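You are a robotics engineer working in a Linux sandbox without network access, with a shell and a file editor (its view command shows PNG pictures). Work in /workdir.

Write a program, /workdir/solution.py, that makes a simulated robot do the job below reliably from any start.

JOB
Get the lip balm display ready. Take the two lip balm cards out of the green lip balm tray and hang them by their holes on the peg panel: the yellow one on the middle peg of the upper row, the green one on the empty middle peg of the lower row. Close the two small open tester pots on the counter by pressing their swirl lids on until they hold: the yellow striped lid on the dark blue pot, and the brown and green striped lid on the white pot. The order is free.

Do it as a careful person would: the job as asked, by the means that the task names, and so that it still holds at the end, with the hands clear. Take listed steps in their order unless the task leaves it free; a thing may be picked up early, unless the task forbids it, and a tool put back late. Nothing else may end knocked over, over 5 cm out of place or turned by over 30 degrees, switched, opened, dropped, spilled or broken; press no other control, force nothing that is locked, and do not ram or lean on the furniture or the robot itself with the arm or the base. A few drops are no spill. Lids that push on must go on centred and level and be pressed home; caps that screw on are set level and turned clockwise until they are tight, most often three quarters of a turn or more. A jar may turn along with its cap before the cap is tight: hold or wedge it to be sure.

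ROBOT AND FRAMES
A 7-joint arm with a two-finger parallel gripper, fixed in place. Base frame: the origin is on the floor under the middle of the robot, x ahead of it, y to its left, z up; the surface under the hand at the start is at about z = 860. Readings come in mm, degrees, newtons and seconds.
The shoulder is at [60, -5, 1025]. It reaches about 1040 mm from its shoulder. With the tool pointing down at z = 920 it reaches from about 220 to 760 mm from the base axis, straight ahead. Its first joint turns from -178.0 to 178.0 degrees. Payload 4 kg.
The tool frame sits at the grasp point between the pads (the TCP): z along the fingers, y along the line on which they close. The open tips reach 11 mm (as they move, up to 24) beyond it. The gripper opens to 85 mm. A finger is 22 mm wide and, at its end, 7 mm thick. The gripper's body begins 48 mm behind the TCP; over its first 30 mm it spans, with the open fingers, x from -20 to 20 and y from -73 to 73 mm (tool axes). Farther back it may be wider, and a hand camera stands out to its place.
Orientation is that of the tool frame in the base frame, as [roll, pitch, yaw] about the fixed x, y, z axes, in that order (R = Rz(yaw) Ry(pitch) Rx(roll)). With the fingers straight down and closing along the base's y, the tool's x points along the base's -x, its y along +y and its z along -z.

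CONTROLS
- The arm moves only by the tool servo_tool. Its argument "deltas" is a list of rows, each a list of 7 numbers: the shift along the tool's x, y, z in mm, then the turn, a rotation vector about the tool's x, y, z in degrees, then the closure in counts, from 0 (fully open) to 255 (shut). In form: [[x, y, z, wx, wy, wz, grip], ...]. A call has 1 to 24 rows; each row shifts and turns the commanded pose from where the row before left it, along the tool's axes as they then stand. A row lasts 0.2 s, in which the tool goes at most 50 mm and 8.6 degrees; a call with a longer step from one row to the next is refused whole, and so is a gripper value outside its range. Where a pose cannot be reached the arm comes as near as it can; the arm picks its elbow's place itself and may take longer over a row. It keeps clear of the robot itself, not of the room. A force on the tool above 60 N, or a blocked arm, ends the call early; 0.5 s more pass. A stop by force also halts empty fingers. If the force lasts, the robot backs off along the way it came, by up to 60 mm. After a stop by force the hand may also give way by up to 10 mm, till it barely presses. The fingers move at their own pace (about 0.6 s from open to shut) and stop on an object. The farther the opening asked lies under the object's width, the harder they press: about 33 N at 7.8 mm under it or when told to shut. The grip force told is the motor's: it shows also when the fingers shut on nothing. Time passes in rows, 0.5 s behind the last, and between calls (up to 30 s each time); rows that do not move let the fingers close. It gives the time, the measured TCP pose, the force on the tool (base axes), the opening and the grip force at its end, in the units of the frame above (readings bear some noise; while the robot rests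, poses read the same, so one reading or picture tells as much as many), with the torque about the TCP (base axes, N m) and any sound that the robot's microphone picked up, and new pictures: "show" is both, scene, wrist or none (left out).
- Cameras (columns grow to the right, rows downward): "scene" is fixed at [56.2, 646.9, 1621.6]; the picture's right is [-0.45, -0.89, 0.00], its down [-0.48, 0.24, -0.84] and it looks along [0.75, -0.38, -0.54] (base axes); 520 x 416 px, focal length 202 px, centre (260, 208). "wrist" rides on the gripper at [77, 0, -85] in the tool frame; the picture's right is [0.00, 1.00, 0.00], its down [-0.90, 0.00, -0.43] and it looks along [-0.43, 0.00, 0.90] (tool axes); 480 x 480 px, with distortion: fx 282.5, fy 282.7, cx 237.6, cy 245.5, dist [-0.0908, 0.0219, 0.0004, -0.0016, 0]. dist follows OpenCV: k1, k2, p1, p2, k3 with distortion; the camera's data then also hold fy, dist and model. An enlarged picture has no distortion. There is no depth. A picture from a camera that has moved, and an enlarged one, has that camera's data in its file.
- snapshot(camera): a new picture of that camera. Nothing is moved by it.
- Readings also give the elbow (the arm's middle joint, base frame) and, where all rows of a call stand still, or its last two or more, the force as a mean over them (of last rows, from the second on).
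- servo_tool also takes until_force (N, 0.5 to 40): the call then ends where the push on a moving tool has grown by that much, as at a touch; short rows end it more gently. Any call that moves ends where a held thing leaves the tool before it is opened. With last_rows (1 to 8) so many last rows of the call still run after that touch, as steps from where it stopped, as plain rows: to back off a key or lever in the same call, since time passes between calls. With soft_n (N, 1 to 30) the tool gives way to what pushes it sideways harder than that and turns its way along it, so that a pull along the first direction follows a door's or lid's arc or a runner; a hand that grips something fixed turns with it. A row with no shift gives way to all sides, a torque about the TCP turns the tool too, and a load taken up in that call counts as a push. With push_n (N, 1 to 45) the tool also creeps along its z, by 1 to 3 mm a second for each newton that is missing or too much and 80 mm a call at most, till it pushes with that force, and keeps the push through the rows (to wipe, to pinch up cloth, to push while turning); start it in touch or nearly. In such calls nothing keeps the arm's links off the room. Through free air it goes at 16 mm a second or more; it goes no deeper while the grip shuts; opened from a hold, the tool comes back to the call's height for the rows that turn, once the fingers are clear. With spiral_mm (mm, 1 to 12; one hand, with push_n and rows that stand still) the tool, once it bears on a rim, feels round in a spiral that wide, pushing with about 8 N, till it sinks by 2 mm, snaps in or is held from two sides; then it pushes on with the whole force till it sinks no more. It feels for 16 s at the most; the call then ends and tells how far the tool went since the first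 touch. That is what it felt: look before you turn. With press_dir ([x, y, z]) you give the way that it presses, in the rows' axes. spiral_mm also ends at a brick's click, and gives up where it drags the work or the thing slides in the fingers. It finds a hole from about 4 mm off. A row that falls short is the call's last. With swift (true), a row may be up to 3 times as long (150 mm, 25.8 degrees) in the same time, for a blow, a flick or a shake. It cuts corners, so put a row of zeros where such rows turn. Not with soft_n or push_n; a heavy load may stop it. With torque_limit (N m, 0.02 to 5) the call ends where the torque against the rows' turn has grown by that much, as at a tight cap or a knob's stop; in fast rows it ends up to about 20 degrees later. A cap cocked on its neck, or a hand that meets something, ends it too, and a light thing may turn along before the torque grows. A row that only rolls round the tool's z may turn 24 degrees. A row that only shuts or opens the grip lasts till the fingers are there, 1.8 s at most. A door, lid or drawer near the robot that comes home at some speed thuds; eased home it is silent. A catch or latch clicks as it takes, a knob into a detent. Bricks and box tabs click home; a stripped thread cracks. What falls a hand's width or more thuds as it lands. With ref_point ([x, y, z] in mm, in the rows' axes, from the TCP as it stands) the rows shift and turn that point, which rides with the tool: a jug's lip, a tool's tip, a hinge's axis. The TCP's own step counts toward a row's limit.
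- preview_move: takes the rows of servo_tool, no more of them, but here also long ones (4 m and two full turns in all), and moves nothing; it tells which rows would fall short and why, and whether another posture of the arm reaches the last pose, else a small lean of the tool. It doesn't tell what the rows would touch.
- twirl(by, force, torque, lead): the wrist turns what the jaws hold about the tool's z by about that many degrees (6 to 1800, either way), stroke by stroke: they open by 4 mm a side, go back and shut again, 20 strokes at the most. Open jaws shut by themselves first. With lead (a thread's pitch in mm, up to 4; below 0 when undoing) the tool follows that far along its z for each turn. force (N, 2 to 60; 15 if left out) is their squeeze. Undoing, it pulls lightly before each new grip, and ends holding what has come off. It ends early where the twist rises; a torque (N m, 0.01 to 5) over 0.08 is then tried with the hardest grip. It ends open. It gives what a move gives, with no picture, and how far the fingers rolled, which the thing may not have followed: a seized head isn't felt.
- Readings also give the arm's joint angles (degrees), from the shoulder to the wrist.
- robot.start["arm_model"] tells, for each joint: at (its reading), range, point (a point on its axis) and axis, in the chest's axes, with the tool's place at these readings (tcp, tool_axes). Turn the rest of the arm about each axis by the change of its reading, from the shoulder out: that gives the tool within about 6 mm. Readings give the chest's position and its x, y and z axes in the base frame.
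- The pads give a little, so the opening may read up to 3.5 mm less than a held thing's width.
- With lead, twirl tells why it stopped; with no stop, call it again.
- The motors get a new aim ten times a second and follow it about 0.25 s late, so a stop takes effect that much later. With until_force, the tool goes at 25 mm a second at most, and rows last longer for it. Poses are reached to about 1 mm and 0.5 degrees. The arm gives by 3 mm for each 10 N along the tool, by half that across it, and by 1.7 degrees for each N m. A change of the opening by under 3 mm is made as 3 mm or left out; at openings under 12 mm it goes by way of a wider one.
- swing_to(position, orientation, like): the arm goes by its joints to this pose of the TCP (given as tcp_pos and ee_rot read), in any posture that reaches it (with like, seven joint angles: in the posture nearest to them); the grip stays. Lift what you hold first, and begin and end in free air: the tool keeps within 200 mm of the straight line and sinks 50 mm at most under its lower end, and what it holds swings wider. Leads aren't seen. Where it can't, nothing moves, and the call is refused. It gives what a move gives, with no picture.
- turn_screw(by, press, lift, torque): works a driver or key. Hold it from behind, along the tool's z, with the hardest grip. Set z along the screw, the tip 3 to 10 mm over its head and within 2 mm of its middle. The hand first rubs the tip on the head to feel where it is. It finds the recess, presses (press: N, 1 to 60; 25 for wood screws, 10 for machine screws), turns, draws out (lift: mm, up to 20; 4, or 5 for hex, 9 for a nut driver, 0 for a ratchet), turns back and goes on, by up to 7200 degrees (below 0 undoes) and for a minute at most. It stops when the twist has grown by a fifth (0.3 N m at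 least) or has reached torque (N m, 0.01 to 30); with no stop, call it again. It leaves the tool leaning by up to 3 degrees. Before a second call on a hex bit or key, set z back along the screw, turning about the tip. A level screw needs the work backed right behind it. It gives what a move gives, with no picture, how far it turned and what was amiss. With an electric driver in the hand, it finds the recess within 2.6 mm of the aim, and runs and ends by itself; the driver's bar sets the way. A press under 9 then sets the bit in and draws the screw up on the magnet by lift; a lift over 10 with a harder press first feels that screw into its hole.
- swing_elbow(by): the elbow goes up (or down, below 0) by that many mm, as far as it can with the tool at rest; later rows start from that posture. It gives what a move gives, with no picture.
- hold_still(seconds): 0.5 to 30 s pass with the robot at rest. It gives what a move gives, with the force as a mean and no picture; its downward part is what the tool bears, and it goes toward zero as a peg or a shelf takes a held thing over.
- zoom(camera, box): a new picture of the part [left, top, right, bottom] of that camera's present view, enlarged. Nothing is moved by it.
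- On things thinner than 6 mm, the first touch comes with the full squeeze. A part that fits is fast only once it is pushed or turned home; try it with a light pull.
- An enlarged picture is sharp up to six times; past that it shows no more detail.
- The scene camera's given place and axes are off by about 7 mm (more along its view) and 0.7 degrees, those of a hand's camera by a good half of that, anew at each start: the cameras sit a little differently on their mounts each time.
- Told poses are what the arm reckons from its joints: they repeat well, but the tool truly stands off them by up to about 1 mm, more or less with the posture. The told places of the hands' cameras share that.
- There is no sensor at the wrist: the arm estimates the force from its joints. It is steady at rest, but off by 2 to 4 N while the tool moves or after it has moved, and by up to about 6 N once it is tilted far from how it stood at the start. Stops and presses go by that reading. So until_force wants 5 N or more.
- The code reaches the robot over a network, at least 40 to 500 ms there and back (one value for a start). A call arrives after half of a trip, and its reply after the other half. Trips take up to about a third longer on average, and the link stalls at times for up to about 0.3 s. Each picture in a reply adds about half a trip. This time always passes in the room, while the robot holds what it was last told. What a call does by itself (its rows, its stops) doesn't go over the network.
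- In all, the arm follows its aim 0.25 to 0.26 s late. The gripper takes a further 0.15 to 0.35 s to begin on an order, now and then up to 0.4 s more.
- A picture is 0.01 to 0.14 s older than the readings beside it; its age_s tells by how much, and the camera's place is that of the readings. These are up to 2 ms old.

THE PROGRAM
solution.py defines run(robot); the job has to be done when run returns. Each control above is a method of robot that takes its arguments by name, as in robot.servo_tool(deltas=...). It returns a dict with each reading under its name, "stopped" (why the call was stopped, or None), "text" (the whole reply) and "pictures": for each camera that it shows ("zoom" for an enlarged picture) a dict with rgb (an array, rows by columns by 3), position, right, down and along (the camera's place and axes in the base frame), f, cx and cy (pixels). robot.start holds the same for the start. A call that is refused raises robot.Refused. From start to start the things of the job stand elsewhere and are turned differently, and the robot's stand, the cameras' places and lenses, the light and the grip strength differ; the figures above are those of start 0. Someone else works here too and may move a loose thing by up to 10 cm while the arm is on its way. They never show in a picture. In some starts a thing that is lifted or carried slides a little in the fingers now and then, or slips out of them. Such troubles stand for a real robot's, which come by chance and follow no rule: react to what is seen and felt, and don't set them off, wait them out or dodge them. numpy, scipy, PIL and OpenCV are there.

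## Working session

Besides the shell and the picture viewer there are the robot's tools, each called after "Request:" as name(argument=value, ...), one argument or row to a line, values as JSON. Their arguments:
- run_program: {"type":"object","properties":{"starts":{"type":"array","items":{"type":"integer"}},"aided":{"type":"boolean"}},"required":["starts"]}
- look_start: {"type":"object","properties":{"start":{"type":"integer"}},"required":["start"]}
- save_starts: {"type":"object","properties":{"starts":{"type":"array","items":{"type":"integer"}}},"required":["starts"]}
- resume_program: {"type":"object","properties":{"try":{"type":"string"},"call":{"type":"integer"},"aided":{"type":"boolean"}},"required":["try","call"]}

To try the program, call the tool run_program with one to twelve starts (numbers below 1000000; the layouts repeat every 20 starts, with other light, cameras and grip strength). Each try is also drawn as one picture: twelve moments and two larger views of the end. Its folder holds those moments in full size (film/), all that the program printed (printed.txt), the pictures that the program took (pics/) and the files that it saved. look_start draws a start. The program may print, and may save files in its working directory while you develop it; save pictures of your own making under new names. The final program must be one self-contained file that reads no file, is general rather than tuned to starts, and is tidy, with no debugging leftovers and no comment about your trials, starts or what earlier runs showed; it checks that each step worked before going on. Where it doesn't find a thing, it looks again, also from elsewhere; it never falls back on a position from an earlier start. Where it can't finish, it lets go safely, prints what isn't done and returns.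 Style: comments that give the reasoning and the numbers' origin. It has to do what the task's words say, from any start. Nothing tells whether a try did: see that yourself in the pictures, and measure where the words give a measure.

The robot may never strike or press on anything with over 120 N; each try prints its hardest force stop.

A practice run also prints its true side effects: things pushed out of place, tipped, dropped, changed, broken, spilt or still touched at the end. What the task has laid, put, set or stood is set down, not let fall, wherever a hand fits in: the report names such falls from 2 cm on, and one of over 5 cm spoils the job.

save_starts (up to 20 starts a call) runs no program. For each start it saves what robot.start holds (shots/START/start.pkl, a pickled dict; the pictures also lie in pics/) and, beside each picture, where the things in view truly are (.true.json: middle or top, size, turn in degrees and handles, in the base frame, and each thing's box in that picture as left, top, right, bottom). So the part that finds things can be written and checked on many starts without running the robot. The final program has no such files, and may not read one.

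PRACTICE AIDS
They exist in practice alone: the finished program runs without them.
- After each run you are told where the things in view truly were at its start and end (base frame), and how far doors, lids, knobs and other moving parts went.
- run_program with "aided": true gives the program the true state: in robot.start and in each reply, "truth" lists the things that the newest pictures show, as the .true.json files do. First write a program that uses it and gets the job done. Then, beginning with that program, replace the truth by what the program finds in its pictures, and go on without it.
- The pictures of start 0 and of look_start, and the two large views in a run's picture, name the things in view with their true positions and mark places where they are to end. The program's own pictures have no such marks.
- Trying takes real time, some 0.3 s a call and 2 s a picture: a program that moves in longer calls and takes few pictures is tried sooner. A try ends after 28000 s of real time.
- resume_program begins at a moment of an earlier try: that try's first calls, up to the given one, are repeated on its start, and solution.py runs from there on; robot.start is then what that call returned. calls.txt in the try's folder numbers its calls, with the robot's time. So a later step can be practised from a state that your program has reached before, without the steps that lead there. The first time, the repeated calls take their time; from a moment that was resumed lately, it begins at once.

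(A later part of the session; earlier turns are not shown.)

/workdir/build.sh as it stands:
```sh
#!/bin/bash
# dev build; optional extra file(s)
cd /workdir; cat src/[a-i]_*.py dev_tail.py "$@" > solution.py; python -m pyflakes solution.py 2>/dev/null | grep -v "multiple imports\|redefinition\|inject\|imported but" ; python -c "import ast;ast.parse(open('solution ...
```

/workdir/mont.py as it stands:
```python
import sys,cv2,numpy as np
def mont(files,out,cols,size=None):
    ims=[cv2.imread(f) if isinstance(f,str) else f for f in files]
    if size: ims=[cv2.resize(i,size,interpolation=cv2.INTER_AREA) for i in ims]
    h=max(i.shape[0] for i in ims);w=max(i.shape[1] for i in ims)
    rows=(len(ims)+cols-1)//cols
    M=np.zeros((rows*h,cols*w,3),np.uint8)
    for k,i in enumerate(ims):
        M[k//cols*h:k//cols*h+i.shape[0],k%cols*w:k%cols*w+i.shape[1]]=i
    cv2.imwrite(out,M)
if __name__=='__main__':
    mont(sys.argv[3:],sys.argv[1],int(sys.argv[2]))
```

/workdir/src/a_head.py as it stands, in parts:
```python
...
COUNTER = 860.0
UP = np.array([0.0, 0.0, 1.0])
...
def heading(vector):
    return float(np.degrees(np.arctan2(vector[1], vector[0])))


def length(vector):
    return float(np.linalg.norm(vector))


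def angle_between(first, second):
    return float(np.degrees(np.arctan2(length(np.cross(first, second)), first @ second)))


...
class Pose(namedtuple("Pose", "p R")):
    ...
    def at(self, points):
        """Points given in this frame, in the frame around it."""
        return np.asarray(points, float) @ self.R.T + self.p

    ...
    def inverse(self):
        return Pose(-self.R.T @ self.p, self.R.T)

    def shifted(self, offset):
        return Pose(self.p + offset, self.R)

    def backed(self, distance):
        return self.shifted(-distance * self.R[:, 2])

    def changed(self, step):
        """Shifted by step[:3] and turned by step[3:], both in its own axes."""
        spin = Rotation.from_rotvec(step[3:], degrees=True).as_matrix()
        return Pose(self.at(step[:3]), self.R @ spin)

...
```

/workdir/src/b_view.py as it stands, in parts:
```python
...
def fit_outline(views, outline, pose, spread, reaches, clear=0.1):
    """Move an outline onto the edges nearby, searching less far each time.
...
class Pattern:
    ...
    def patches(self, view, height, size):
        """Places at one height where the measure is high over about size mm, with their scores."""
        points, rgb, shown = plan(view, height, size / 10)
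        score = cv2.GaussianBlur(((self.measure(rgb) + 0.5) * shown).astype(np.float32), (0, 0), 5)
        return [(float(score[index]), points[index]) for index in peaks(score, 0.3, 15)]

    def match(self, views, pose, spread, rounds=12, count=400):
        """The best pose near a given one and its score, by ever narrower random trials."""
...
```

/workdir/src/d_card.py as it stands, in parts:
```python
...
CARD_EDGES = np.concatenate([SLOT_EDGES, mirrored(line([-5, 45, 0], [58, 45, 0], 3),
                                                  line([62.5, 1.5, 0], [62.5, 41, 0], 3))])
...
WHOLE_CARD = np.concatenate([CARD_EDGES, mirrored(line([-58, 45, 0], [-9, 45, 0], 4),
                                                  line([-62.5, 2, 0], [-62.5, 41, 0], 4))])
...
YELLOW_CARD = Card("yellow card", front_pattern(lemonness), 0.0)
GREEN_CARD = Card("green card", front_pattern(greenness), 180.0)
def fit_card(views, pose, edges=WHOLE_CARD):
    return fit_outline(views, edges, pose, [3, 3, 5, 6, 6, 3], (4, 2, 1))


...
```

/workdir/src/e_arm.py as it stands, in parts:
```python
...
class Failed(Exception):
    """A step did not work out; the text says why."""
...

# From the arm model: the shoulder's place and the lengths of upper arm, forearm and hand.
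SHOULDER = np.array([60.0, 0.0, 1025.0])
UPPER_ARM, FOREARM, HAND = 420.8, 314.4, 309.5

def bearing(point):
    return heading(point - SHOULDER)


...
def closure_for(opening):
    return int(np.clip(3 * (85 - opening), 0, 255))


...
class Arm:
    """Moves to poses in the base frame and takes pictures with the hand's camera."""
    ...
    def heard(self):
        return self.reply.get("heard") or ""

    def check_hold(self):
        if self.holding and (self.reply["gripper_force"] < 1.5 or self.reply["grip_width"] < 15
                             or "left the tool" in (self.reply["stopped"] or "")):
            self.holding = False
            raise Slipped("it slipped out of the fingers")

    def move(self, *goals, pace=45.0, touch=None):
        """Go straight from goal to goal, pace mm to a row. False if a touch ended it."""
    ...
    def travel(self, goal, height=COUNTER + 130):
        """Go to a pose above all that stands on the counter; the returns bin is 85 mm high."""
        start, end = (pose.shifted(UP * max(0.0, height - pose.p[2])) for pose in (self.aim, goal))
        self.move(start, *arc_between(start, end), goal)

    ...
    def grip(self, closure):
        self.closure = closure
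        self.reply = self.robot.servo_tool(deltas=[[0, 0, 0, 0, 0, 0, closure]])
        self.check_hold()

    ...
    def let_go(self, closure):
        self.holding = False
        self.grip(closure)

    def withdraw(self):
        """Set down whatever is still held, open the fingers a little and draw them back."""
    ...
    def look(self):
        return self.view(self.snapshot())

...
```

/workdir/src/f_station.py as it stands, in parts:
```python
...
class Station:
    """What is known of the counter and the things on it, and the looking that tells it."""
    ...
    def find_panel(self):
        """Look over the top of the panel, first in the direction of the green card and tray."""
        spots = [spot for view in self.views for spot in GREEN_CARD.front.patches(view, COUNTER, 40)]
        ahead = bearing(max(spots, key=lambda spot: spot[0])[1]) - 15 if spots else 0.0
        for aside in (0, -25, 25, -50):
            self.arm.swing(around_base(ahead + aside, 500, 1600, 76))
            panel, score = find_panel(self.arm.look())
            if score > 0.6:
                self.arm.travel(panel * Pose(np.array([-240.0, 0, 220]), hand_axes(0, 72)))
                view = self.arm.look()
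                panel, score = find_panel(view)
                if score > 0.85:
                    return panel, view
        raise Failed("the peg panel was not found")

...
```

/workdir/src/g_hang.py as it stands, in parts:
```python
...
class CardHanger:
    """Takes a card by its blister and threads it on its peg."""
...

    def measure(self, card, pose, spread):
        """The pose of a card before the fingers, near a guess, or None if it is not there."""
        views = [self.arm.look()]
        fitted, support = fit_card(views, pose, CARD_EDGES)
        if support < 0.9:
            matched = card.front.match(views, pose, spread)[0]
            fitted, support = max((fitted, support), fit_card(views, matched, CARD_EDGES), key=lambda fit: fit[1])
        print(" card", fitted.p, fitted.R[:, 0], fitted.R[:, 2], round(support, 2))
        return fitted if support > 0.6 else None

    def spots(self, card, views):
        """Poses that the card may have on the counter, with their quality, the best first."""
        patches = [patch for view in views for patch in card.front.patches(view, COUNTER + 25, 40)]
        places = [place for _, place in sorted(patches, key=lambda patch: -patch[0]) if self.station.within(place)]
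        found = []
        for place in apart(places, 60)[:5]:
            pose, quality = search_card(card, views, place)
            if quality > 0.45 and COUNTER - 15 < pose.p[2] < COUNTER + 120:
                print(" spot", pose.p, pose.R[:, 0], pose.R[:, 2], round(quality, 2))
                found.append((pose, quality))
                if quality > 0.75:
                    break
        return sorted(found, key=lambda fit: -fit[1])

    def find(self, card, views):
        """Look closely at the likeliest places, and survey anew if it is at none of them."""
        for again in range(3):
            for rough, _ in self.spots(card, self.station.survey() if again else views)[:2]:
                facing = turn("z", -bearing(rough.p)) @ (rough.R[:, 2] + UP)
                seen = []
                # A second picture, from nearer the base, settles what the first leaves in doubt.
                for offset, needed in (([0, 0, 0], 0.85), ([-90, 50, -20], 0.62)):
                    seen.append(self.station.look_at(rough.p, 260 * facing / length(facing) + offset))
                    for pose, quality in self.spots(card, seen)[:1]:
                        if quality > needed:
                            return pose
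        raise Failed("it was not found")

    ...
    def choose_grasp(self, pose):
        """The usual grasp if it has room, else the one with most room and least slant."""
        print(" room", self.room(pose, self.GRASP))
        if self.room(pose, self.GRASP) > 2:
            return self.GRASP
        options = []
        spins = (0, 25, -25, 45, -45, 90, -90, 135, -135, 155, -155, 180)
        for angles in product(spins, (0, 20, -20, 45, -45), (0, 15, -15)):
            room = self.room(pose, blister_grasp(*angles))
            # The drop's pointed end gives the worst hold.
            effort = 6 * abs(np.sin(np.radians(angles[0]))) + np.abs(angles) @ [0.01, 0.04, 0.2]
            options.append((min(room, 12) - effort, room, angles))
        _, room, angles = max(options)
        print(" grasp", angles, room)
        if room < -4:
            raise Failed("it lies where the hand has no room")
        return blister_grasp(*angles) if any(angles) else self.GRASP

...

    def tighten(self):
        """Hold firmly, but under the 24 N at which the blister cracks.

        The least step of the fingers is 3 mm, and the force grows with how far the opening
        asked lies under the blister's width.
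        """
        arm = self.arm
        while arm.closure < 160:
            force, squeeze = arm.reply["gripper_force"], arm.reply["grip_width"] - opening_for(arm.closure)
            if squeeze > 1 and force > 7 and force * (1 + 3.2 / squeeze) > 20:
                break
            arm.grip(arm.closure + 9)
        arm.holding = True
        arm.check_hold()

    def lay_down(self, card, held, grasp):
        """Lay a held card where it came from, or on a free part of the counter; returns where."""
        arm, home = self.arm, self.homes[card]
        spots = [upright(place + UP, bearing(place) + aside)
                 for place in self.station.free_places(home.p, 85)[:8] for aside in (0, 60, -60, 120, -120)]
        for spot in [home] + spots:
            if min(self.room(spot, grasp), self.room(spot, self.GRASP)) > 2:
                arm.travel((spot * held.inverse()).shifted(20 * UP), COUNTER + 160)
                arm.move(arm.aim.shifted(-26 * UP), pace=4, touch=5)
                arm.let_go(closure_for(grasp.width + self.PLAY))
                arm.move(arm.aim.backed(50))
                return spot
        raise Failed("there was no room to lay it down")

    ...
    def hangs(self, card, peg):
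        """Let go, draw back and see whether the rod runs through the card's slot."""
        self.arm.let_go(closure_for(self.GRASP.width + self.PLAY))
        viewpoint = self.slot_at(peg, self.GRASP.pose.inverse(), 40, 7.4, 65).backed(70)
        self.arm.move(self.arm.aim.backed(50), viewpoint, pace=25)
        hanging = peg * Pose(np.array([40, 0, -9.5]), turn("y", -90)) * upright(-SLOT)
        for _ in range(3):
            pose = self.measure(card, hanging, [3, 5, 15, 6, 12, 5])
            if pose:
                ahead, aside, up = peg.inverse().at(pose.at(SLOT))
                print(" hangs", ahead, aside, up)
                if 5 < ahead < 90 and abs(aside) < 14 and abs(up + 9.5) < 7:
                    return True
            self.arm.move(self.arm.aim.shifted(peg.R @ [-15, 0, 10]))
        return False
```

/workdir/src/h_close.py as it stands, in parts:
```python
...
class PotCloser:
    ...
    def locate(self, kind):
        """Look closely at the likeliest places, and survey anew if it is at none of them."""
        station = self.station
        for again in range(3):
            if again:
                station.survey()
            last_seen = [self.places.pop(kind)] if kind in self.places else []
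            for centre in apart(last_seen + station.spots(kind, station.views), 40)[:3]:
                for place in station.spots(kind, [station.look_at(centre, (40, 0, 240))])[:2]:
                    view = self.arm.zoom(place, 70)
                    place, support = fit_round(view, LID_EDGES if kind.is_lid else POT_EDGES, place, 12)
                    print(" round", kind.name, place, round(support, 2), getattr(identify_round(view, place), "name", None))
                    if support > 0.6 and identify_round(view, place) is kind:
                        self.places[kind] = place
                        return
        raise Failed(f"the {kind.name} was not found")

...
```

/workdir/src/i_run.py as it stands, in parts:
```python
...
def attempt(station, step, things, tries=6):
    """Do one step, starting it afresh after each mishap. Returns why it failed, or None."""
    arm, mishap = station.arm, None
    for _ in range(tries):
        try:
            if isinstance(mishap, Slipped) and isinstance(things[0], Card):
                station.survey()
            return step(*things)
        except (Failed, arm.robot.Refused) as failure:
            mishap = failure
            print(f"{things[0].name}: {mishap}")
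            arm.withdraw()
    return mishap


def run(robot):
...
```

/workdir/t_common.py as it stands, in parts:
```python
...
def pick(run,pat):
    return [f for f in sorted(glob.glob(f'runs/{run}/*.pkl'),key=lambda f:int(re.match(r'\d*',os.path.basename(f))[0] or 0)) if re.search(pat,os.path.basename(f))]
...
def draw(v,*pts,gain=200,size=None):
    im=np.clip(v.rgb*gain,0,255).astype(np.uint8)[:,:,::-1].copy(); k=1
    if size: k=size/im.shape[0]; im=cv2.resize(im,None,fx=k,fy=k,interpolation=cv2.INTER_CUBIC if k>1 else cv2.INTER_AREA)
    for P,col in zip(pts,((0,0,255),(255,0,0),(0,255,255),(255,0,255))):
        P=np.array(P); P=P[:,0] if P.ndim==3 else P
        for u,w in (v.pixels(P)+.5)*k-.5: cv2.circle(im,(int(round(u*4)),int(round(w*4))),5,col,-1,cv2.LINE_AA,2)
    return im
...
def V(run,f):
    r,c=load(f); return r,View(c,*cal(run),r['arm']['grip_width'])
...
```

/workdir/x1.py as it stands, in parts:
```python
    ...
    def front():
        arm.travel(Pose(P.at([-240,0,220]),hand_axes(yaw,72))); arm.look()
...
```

```bash
cd /workdir && python - <<'E'
p='src/f_station.py'; s=open(p).read()
s=s.replace('''        """Look over the top of the panel, first in the direction of the green card and tray."""
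        spots = [spot for view in self.views for spot in GREEN_CARD.front.patches(view, COUNTER, 40)]
        ahead = bearing(max(spots, key=lambda spot: spot[0])[1]) - 15 if spots else 0.0
''','''        """Look over the top of the panel; the yellow card and the yellow bin stand before it."""
        yellow = [bearing(place) for view in self.views
                  for score, place in YELLOW_CARD.front.patches(view, COUNTER, 40) if score > 0.75]
        ahead = np.mean(yellow) - 15 if yellow else 0.0
''')
open(p,'w').write(s)
E
cat > x8.py <<'E'
# crack experiment
def _run(robot):
    arm=Arm(robot); station=Station(arm); h=CardHanger(station); out=[]
    for card,up in ((YELLOW_CARD,12),(GREEN_CARD,5)):
        pose=h.find(card,station.views); g=h.GRASP
        arm.let_go(closure_for(61)); arm.travel((pose*g.pose).backed(55)); pose=h.measure(card,pose,[2]*6)
        arm.move((pose*g.pose).backed(up),pace=15); rec=[]
        for c in (126,135,144,153,162,171):
            arm.grip(c); rec.append('%d:%.1f/%.1f%s'%(c,arm.reply['grip_width'],arm.reply['gripper_force'],arm.heard[:2].upper()))
            if c==126: arm.move(arm.aim.shifted(8*UP)); rec.append('L%.1f'%arm.reply['gripper_force'])
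            if arm.heard: break
        arm.move(arm.aim.shifted(-8*UP)); arm.let_go(closure_for(61)); arm.move(arm.aim.backed(60)); print('R',up,*rec)
E
./build.sh x8.py
```

```text
(no output)
```

Request:
run_program(
  starts=[8,6,2],
)

```text
start 8: the program ran to its end; ended at 71 s after 39 calls; force stops 0; side effects: balm broken; balm broken; picture: runs/033_start8/film.png
truly, at the start (base frame, mm): lemon lip balm middle [641.0, -52.0, 880.0], turned -134.0 degrees; upper middle peg top [762.0, -465.0, 1360.0], turned -135.0 degrees; mint lip balm middle [569.0, -124.0, 880.0], turned -134.0 degrees; lower middle peg top [746.0, -449.0, 1180.0], turned -135.0 degrees; lemon lip balm tester middle [485.0, -31.0, 866.0], turned 176.0 degrees; mint lip balm tester middle [404.0, -120.0, 866.0], turned 96.0 degrees; lemon swirl lid middle [523.0, 85.0, 873.0], turned -135.0 degrees; mint swirl lid middle [255.0, -184.0, 873.0], turned -135.0 degrees; lip balm tray middle [566.0, -127.0, 890.0], turned -135.0 degrees
truly, at the end (base frame, mm): lemon lip balm middle [641.0, -52.0, 880.0], turned -134.0 degrees; upper middle peg top [762.0, -465.0, 1360.0], turned -135.0 degrees; mint lip balm middle [569.0, -124.0, 880.0], turned -134.0 degrees; lemon lip balm tester middle [485.0, -31.0, 866.0], turned 176.0 degrees; mint lip balm tester middle [404.0, -120.0, 866.0], turned 96.0 degrees; lip balm tray middle [566.0, -127.0, 890.0], turned -135.0 degrees; lemon swirl lid middle [523.0, 85.0, 873.0], turned -135.0 degrees; top stock chest drawer middle [589.0, -109.0, 744.0], slid to 0.0 (shut 0.0, open 615.0); mint swirl lid middle [255.0, -184.0, 873.0], turned -135.0 degrees; returns bin middle [608.0, -410.0, 902.0], turned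 -135.0 degrees; second stock chest drawer middle [589.0, -109.0, 608.0], slid to 0.0 (shut 0.0, open 615.0); memo pad middle [909.0, 46.0, 926.0], turned -135.0 degrees; memo pad middle [915.0, 34.0, 926.0], turned -135.0 degrees; memo pad middle [927.0, 28.0, 926.0], turned -135.0 degrees; memo pad middle [933.0, 16.0, 926.0], turned -135.0 degrees; memo pad box middle [927.0, 46.0, 916.0], turned -135.0 degrees
truly, parts that move: void key slides from 0 (shut) to 3 (open) mm: -0 at the start, -0 to -0 on the way, -0 at the end; price checker switch turns from -12 (shut) to 12 (open) degrees: 12 at the start, 12 to 12 on the way, 12 at the end; clear key slides from 0 (shut) to 3 (open) mm: -0 at the start, -0 to -0 on the way, -0 at the end; top stock chest drawer slides from 0 (shut) to 615 (open) mm: 0 at the start, 0 to 0 on the way, 0 at the end; second stock chest drawer slides from 0 (shut) to 615 (open) mm: 0 at the start, 0 to 0 on the way, 0 at the end
R 12 126:44.5/1.8 L2.1 135:43.6/10.2 144:42.0/12.1 153:40.4/17.9CR
R 5 126:45.6/6.2 L6.4 135:45.2/14.1 144:43.6/18.5 153:42.0/20.7CR
 calls 39 t 71.1

start 6: the program ran to its end; ended at 71 s after 42 calls; force stops 0; side effects: balm broken; picture: runs/033_start6/film.png
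truly, at the start (base frame, mm): lemon lip balm middle [504.0, 337.0, 880.0], turned -89.0 degrees; upper middle peg top [918.0, 160.0, 1360.0], turned -90.0 degrees; mint lip balm middle [504.0, 235.0, 880.0], turned -89.0 degrees; lower middle peg top [895.0, 160.0, 1180.0], turned -90.0 degrees; lemon lip balm tester middle [239.0, 363.0, 866.0], turned 146.0 degrees; mint lip balm tester middle [395.0, 139.0, 866.0], turned 71.0 degrees; mint swirl lid middle [360.0, 0.0, 873.0], turned -90.0 degrees; price checker switch middle [506.0, -112.0, 899.0], turned to 12.0 degrees (shut -12.0, open 12.0); void key middle [506.0, -190.0, 898.0], slid to -0.0 (shut 0.0, open 3.0); clear key middle [506.0, -250.0, 898.0], slid to -0.0 (shut 0.0, open 3.0); lip balm tray middle [504.0, 230.0, 890.0], turned -90.0 degrees
truly, at the end (base frame, mm): lemon lip balm middle [504.0, 337.0, 880.0], turned -89.0 degrees; upper middle peg top [918.0, 160.0, 1360.0], turned -90.0 degrees; mint lip balm middle [504.0, 236.0, 880.0], turned -89.0 degrees; lower middle peg top [895.0, 160.0, 1180.0], turned -90.0 degrees; lemon lip balm tester middle [239.0, 363.0, 866.0], turned 146.0 degrees; mint lip balm tester middle [395.0, 139.0, 866.0], turned 71.0 degrees; lip balm tray middle [504.0, 230.0, 890.0], turned -90.0 degrees; lemon swirl lid middle [360.0, 380.0, 873.0], turned -90.0 degrees; mint swirl lid middle [360.0, 0.0, 873.0], turned -90.0 degrees; returns bin middle [734.0, 60.0, 902.0], turned -90.0 degrees; second stock chest drawer middle [544.0, 290.0, 608.0], slid to 0.0 (shut 0.0, open 615.0); memo pad middle [660.0, 625.0, 926.0], turned -90.0 degrees; memo pad middle [673.0, 621.0, 926.0], turned -90.0 degrees; memo pad middle [686.0, 625.0, 926.0], turned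 -90.0 degrees; memo pad middle [699.0, 621.0, 926.0], turned -90.0 degrees; memo pad box middle [673.0, 638.0, 916.0], turned -90.0 degrees
truly, parts that move: price checker switch turns from -12 (shut) to 12 (open) degrees: 12 at the start, 12 to 12 on the way, 12 at the end; void key slides from 0 (shut) to 3 (open) mm: -0 at the start, -0 to -0 on the way, -0 at the end; clear key slides from 0 (shut) to 3 (open) mm: -0 at the start, -0 to -0 on the way, -0 at the end; print key slides from 0 (shut) to 3 (open) mm: -0 at the start, -0 to -0 on the way, -0 at the end; second stock chest drawer slides from 0 (shut) to 615 (open) mm: 0 at the start, 0 to 0 on the way, 0 at the end; third stock chest drawer slides from 0 (shut) to 615 (open) mm: 0 at the start, 0 to 0 on the way, 0 at the end
R 12 126:44.3/1.9 L2.1 135:44.1/7.8 144:44.1/12.3 153:42.4/17.0 162:42.4/17.3 171:42.4/17.4
R 5 126:46.0/4.4 L4.3 135:45.6/10.2 144:44.1/11.6 153:42.4/18.0 162:42.4/17.6CR
 calls 42 t 71.3

start 2: the program ran to its end; ended at 64 s after 38 calls; force stops 0; side effects: balm broken; balm broken; picture: runs/033_start2/film.png
truly, at the start (base frame, mm): lemon lip balm middle [635.0, -158.0, 880.0], turned -134.0 degrees; upper middle peg top [727.0, -501.0, 1360.0], turned -135.0 degrees; mint lip balm middle [563.0, -231.0, 880.0], turned -134.0 degrees; lower middle peg top [711.0, -484.0, 1180.0], turned -135.0 degrees; lemon lip balm tester middle [343.0, -37.0, 866.0], turned -135.0 degrees; mint lip balm tester middle [404.0, -175.0, 866.0], turned 22.0 degrees; lemon swirl lid middle [488.0, 49.0, 873.0], turned -135.0 degrees; mint swirl lid middle [219.0, -219.0, 873.0], turned -135.0 degrees; lip balm tray middle [559.0, -234.0, 890.0], turned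 -135.0 degrees
truly, at the end (base frame, mm): lemon lip balm middle [635.0, -158.0, 880.0], turned -134.0 degrees; upper middle peg top [727.0, -501.0, 1360.0], turned -135.0 degrees; mint lip balm middle [563.0, -230.0, 880.0], turned -134.0 degrees; lower middle peg top [711.0, -484.0, 1180.0], turned -135.0 degrees; lemon lip balm tester middle [343.0, -37.0, 866.0], turned -135.0 degrees; mint lip balm tester middle [404.0, -175.0, 866.0], turned 22.0 degrees; lip balm tray middle [559.0, -234.0, 890.0], turned -135.0 degrees; lemon swirl lid middle [488.0, 49.0, 873.0], turned -135.0 degrees; returns bin middle [602.0, -517.0, 902.0], turned -135.0 degrees; mint swirl lid middle [219.0, -219.0, 873.0], turned -135.0 degrees; price checker switch middle [243.0, -402.0, 899.0], turned to 12.0 degrees (shut -12.0, open 12.0); lemon lip balm middle [880.0, -342.0, 1127.0], turned -135.0 degrees; memo pad box middle [891.0, 11.0, 916.0], turned -135.0 degrees; void key middle [188.0, -457.0, 898.0], slid to -0.0 (shut 0.0, open 3.0); lemon lip balm middle [912.0, -375.0, 1127.0], turned -135.0 degrees
truly, parts that move: price checker switch turns from -12 (shut) to 12 (open) degrees: 12 at the start, 12 to 12 on the way, 12 at the end; void key slides from 0 (shut) to 3 (open) mm: -0 at the start, -0 to -0 on the way, -0 at the end
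R 12 126:44.4/3.5 L3.0 135:43.6/11.9 144:42.9/19.7 153:40.5/23.3CR
R 5 126:46.0/7.5 L7.1 135:45.1/16.8 144:42.5/18.1CR
 calls 38 t 64.4
```

```bash
cd /workdir && grep -h -A1 "measure snapshot" runs/032_start32/log.txt | grep card | head -12; cat > t21.py <<'E'
exec(open('t_common.py').read())
ims=[]
for run,ns in (('032_start8',(32,35,39)),('032_start6',(33,35,37)),('032_start32',(31,33))):
  for n in ns:
    f=pick(run,'^%03d_'%n)
    if not f: print('no',run,n); continue
    r,v=V(run,f[0]); tr=[t for t in r['truth'] if t['name']=='lemon lip balm']
    guess=v.tool*CardHanger.GRASP.pose.inverse()
    t=min(tr,key=lambda t:length(np.array(t['centre'])-guess.p)) 
    best=None
    for dz in (0,8,16,24):
        p,s=fit_card([v],guess.shifted(v.tool.R[:,2]*dz),CARD_EDGES); p,s=fit_card([v],p,CARD_EDGES)
        if not best or s>best[1]: best=(p,s)
    p,s=best; h=v.tool.inverse()*p
    print(run,n,'held',h.p,Rotation.from_matrix(CardHanger.GRASP.pose.R@h.R).as_rotvec(degrees=True),round(s,2),'centre',p.at([0,0,16.5]),'true',t['centre'],t['tilt'])
    im=draw(v,p.at(CARD_EDGES),size=960); ims.append(im[80:720,160:800])
mont(ims,'v/a.png',4,(400,400))
E
python t21.py
```

```text
 card [549.5 -72.4 863.1] [ 0.7 -0.7  0. ] [-0.  0.  1.] 1.0
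 card [548.9 -72.4 863.1] [ 0.7 -0.7  0. ] [-0.  0.  1.] 1.0
 card [ 654.6 -429.1 1330.9] [ 0.4 -0.4  0.8] [-0.6  0.6  0.6] 0.88
 card [ 662.  -435.2 1324. ] [ 0.4 -0.4  0.8] [-0.6  0.6  0.6] 0.87
 card [ 719.  -491.5 1310.2] [-0.2  0.2  1. ] [-0.7  0.6 -0.2] 0.82
 card [ 477.4 -144.6  863.1] [ 0.7 -0.7  0. ] [-0.  0.  1.] 1.0
 card [ 477.  -144.4  863.2] [ 0.7 -0.7  0. ] [-0.  0.  1.] 1.0
 card [ 653.  -426.3 1152.6] [ 0.4 -0.4  0.8] [-0.6  0.6  0.6] 0.9
 card [ 663.1 -436.4 1144.3] [ 0.4 -0.4  0.8] [-0.6  0.6  0.6] 0.88
 card [ 709.7 -483.3 1129.6] [-0.1  0.1  1. ] [-0.7  0.7 -0.1] 0.96
032_start8 32 held [25.81 -0.32 39.81] [-0.33 -2.85  0.88] 0.76 centre [ 684.41 -387.6  1336.6 ] true [677.0, -381.0, 1342.0] 58
032_start8 35 held [26.23 -1.22 44.97] [-3.58 -3.26  0.57] 0.77 centre [ 691.86 -393.03 1330.29] true [681.0, -384.0, 1339.0] 55
032_start8 39 held [27.43  1.06 45.63] [ 0.94  8.73 -0.  ] 0.29 centre [ 685.3  -391.14 1348.75] true [723.0, -426.0, 1307.0] 106
032_start6 33 held [23.46 -2.92 41.12] [-9.3   0.66  0.92] 0.71 centre [ 810.07  165.47 1336.07] true [806.0, 162.0, 1339.0] 50
032_start6 35 held [24.46 -1.26 45.13] [-0.84  3.89  2.09] 0.73 centre [ 813.1   163.58 1336.1 ] true [805.0, 165.0, 1340.0] 50
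032_start6 37 held [23.42 -0.65 37.5 ] [-7.08  2.05  1.34] 0.72 centre [ 794.31  172.94 1348.38] true [793.0, 173.0, 1349.0] 51
032_start32 31 held [24.66 -0.61 31.74] [-0.03  1.81  0.73] 0.87 centre [ 645.04 -420.1  1340.79] true [643.0, -418.0, 1343.0] 52
032_start32 33 held [24.68 -0.6  31.78] [-0.05  1.84  0.75] 0.87 centre [ 652.3  -425.87 1333.41] true [650.0, -423.0, 1336.0] 54
```

View /workdir/v/a.png

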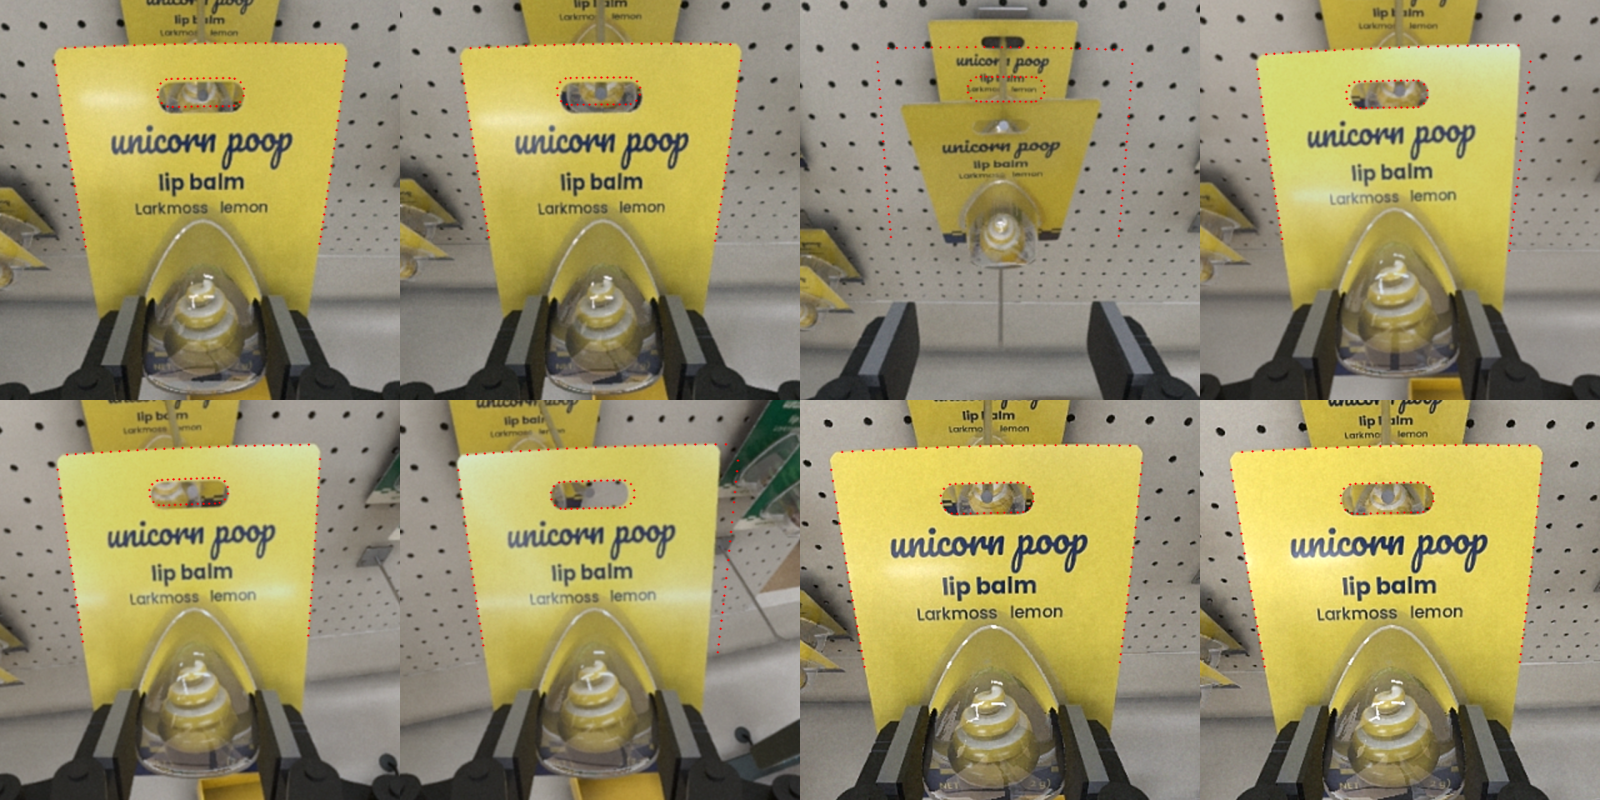

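```bash
cd /workdir && cat > t21.py <<'E'
exec(open('t_common.py').read())
ims=[]
for run,ns in (('032_start8',(32,35)),('032_start6',(33,35,37)),('032_start32',(31,))):
  for n in ns:
    f=pick(run,'^%03d_'%n)
    r,v=V(run,f[0]); tr=[t for t in r['truth'] if t['name']=='lemon lip balm']
    guess=v.tool*CardHanger.GRASP.pose.inverse()
    t=min(tr,key=lambda t:length(np.array(t['centre'])-guess.p)) 
    res=[]
    for dz,pit,rol in product((0,6,12),(-8,0,8),(-6,0,6)):
        p=guess.shifted(v.tool.R[:,2]*dz).changed(np.r_[0,0,0,rol,pit,0])
        p,s=fit_outline([v],WHOLE_CARD,p,[10,10,10,20,20,10],(6,4,2,1,.6))
        res.append((s,p))
    s,p=max(res,key=lambda x:x[0]); h=v.tool.inverse()*p
    print(run,n,'held',h.p,Rotation.from_matrix(CardHanger.GRASP.pose.R@h.R).as_rotvec(degrees=True),round(s,2),'centre',p.at([0,0,16.5]),'true',t['centre'],t['tilt'],round(angle_between(p.R[:,2],UP)),sorted(round(x[0],2) for x in res)[::4])
    im=draw(v,p.at(WHOLE_CARD),size=960); ims.append(im[80:720,160:800])
mont(ims,'v/a.png',3,(520,520))
E
python t21.py
```

```text
032_start8 32 held [25.82 -0.41 39.9 ] [-0.61 -3.01  0.86] 0.74 centre [ 684.57 -387.52 1336.51] true [677.0, -381.0, 1342.0] 58 58 [0.39, 0.4, 0.43, 0.43, 0.55, 0.6, 0.64]
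032_start8 35 held [26.36  0.05 44.82] [ 0.66 -2.37  0.91] 0.73 centre [ 690.17 -394.86 1330.68] true [681.0, -384.0, 1339.0] 55 55 [0.27, 0.4, 0.43, 0.48, 0.49, 0.56, 0.72]
032_start6 33 held [23.38 -4.03 41.5 ] [-11.41   3.99   2.35] 0.7 centre [ 810.98  167.19 1336.44] true [806.0, 162.0, 1339.0] 50 52 [0.21, 0.48, 0.53, 0.56, 0.64, 0.65, 0.65]
032_start6 35 held [23.36 -0.78 36.86] [8.52 2.2  3.09] 0.71 centre [ 805.2   161.64 1339.58] true [805.0, 165.0, 1340.0] 50 53 [0.2, 0.43, 0.48, 0.56, 0.61, 0.64, 0.67]
032_start6 37 held [23.33 -4.35 41.25] [-12.73   3.45   2.18] 0.71 centre [ 799.13  176.74 1345.7 ] true [793.0, 173.0, 1349.0] 51 55 [0.24, 0.43, 0.5, 0.54, 0.59, 0.63, 0.69]
032_start32 31 held [24.75 -0.35 31.5 ] [0.68 2.36 0.78] 0.77 centre [ 644.67 -420.4  1341.12] true [643.0, -418.0, 1343.0] 52 53 [0.48, 0.52, 0.53, 0.59, 0.72, 0.72, 0.75]
```

View /workdir/v/a.png

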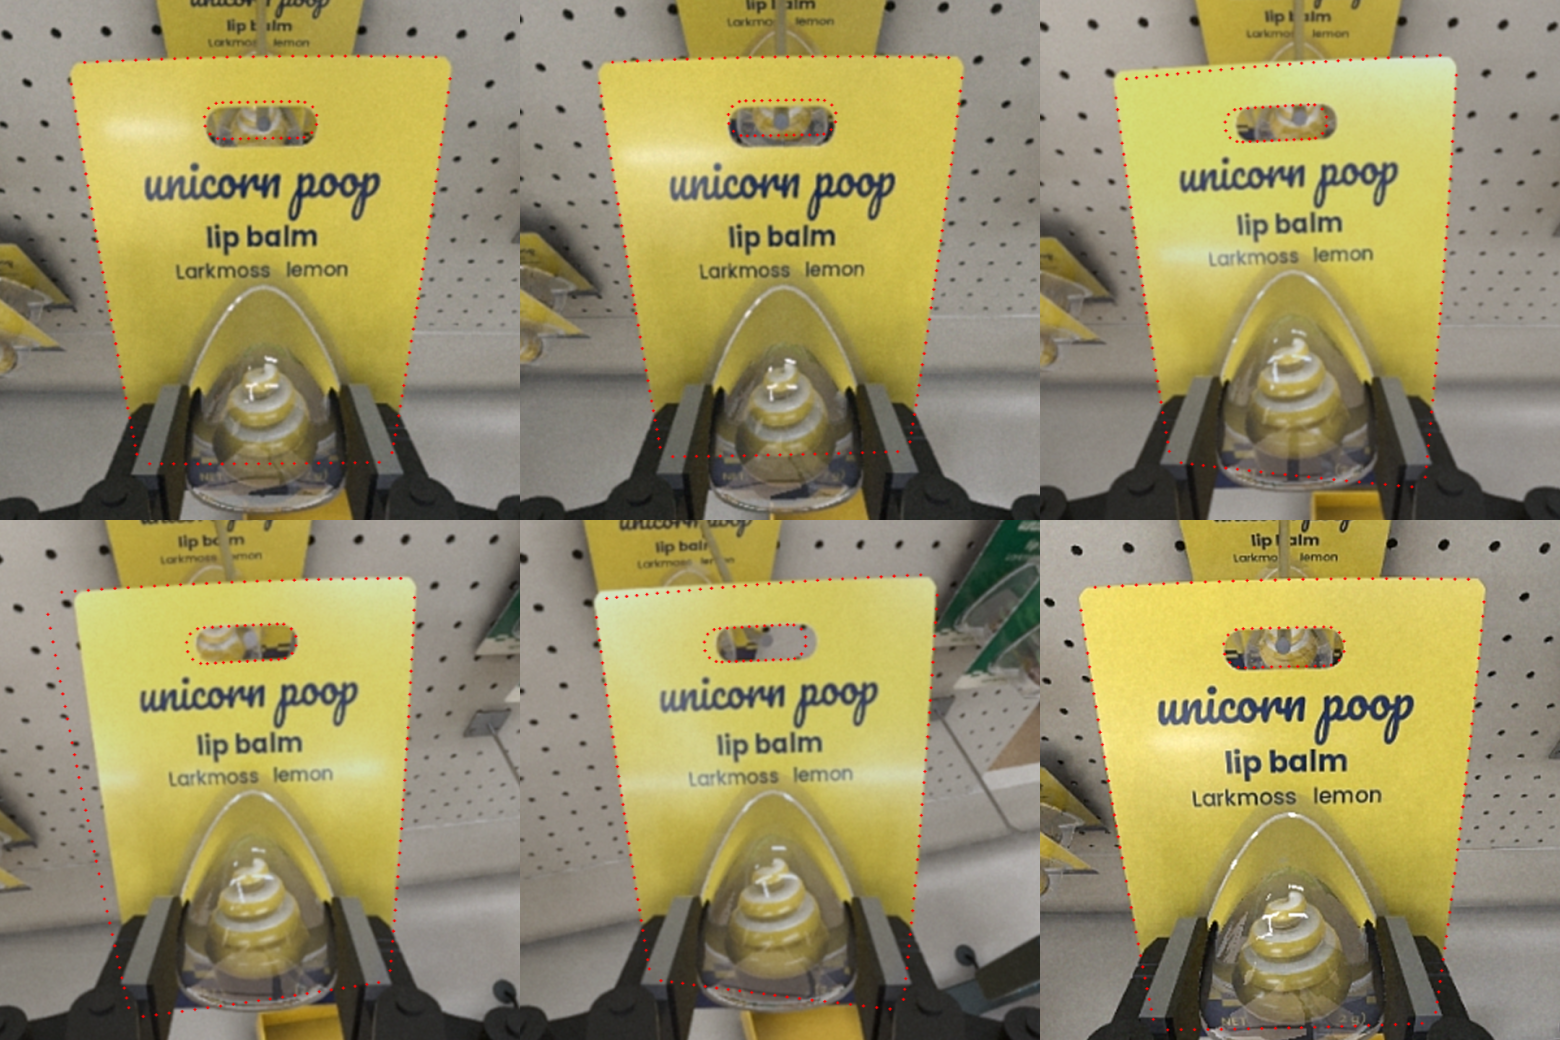

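```bash
cd /workdir && python - <<'E'
p='src/g_hang.py'; s=open(p).read()
a=s.index('    def tighten(self):'); b=s.index('    def lay_down(')
s=s[:a]+'''    def tighten(self):
        """Shut in the least steps, of 3 mm or about 7 N, until the hold is good enough.

        From about 14 N on the blister dents, and at a dent of 4 mm it cracks.
        """
        arm = self.arm
        while arm.reply["gripper_force"] < 5.5 and arm.closure < 160:
            arm.grip(arm.closure + 9)
        arm.holding = True
        arm.check_hold()

'''+s[b:]
a=s.index('    def measure(self'); b=s.index('    def spots(')
s=s[:a]+'''    def measure(self, card, pose, spread):
        """The pose of a card before the fingers, near a guess, or None if it is not there."""
        views = [self.arm.look()]
        fits = [fit_card(views, pose, CARD_EDGES)]
        if fits[0][1] < 0.95:
            # A squeezed card looks a few percent narrower.
            guesses = pose, card.front.match(views, pose, spread)[0]
            fits += [fit_card(views, guess, CARD_EDGES * [1, narrowed, 1])
                     for guess in guesses for narrowed in (1, 0.98, 0.95)]
        fitted, support = max(fits, key=lambda fit: fit[1])
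        print(" card", fitted.p, fitted.R[:, 0], fitted.R[:, 2], [round(f[1], 2) for f in fits])
        return fitted if support > 0.6 else None

'''+s[b:]
s=s.replace("abs(up + 9.5) < 7:","abs(up + 9.5) < 12:")
s=s.replace('''        raise Failed("it was not found")''','''        raise Hopeless("it was not found")''')
s=s.replace('''raise Failed("it lies where the hand has no room")''','''raise Hopeless("it lies where the hand has no room")''')
open(p,'w').write(s)
p='src/e_arm.py'; s=open(p).read()
s=s.replace('''

# From the arm model''','''

class Hopeless(Failed):
    """Another try would end the same way."""


# From the arm model''')
s=s.replace('self.reply["gripper_force"] < 1.5','self.reply["gripper_force"] < 0.7')
open(p,'w').write(s)
p='src/i_run.py'; s=open(p).read()
s=s.replace('''            arm.withdraw()
    return mishap''','''            arm.withdraw()
            if isinstance(mishap, Hopeless):
                break
    return mishap''')
open(p,'w').write(s)
p='src/h_close.py'; s=open(p).read()
s=s.replace('''raise Failed(f"the {kind.name} was not found")''','''raise Hopeless(f"the {kind.name} was not found")''')
open(p,'w').write(s)
E
cat > x9.py <<'E'
# cards only, prints how a slipped card lies
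def _run(robot):
    arm=Arm(robot); station=Station(arm); hanger=CardHanger(station); name=['']
    sv=Station.survey
    def survey(self):
        SPY.T.pop(name[0],None); r=sv(self); t=SPY.T.get(name[0])
        print('LIES',t and (self.counter.inverse().at(t['centre']).round(),'yaw',round(t['yaw']+90-heading(self.counter.R[:,0])),'tilt',t['tilt']), 'bin',self.counter.inverse().at(self.boxes['bin'].p)[:2].round()); return r
    Station.survey=survey
    for card,nm in ((YELLOW_CARD,'lemon lip balm'),(GREEN_CARD,'mint lip balm')):
        name[0]=nm; print('RESULT',card.name,attempt(station,hanger.hang,(card,)))
E
./build.sh x9.py
```

```text
(no output)
```

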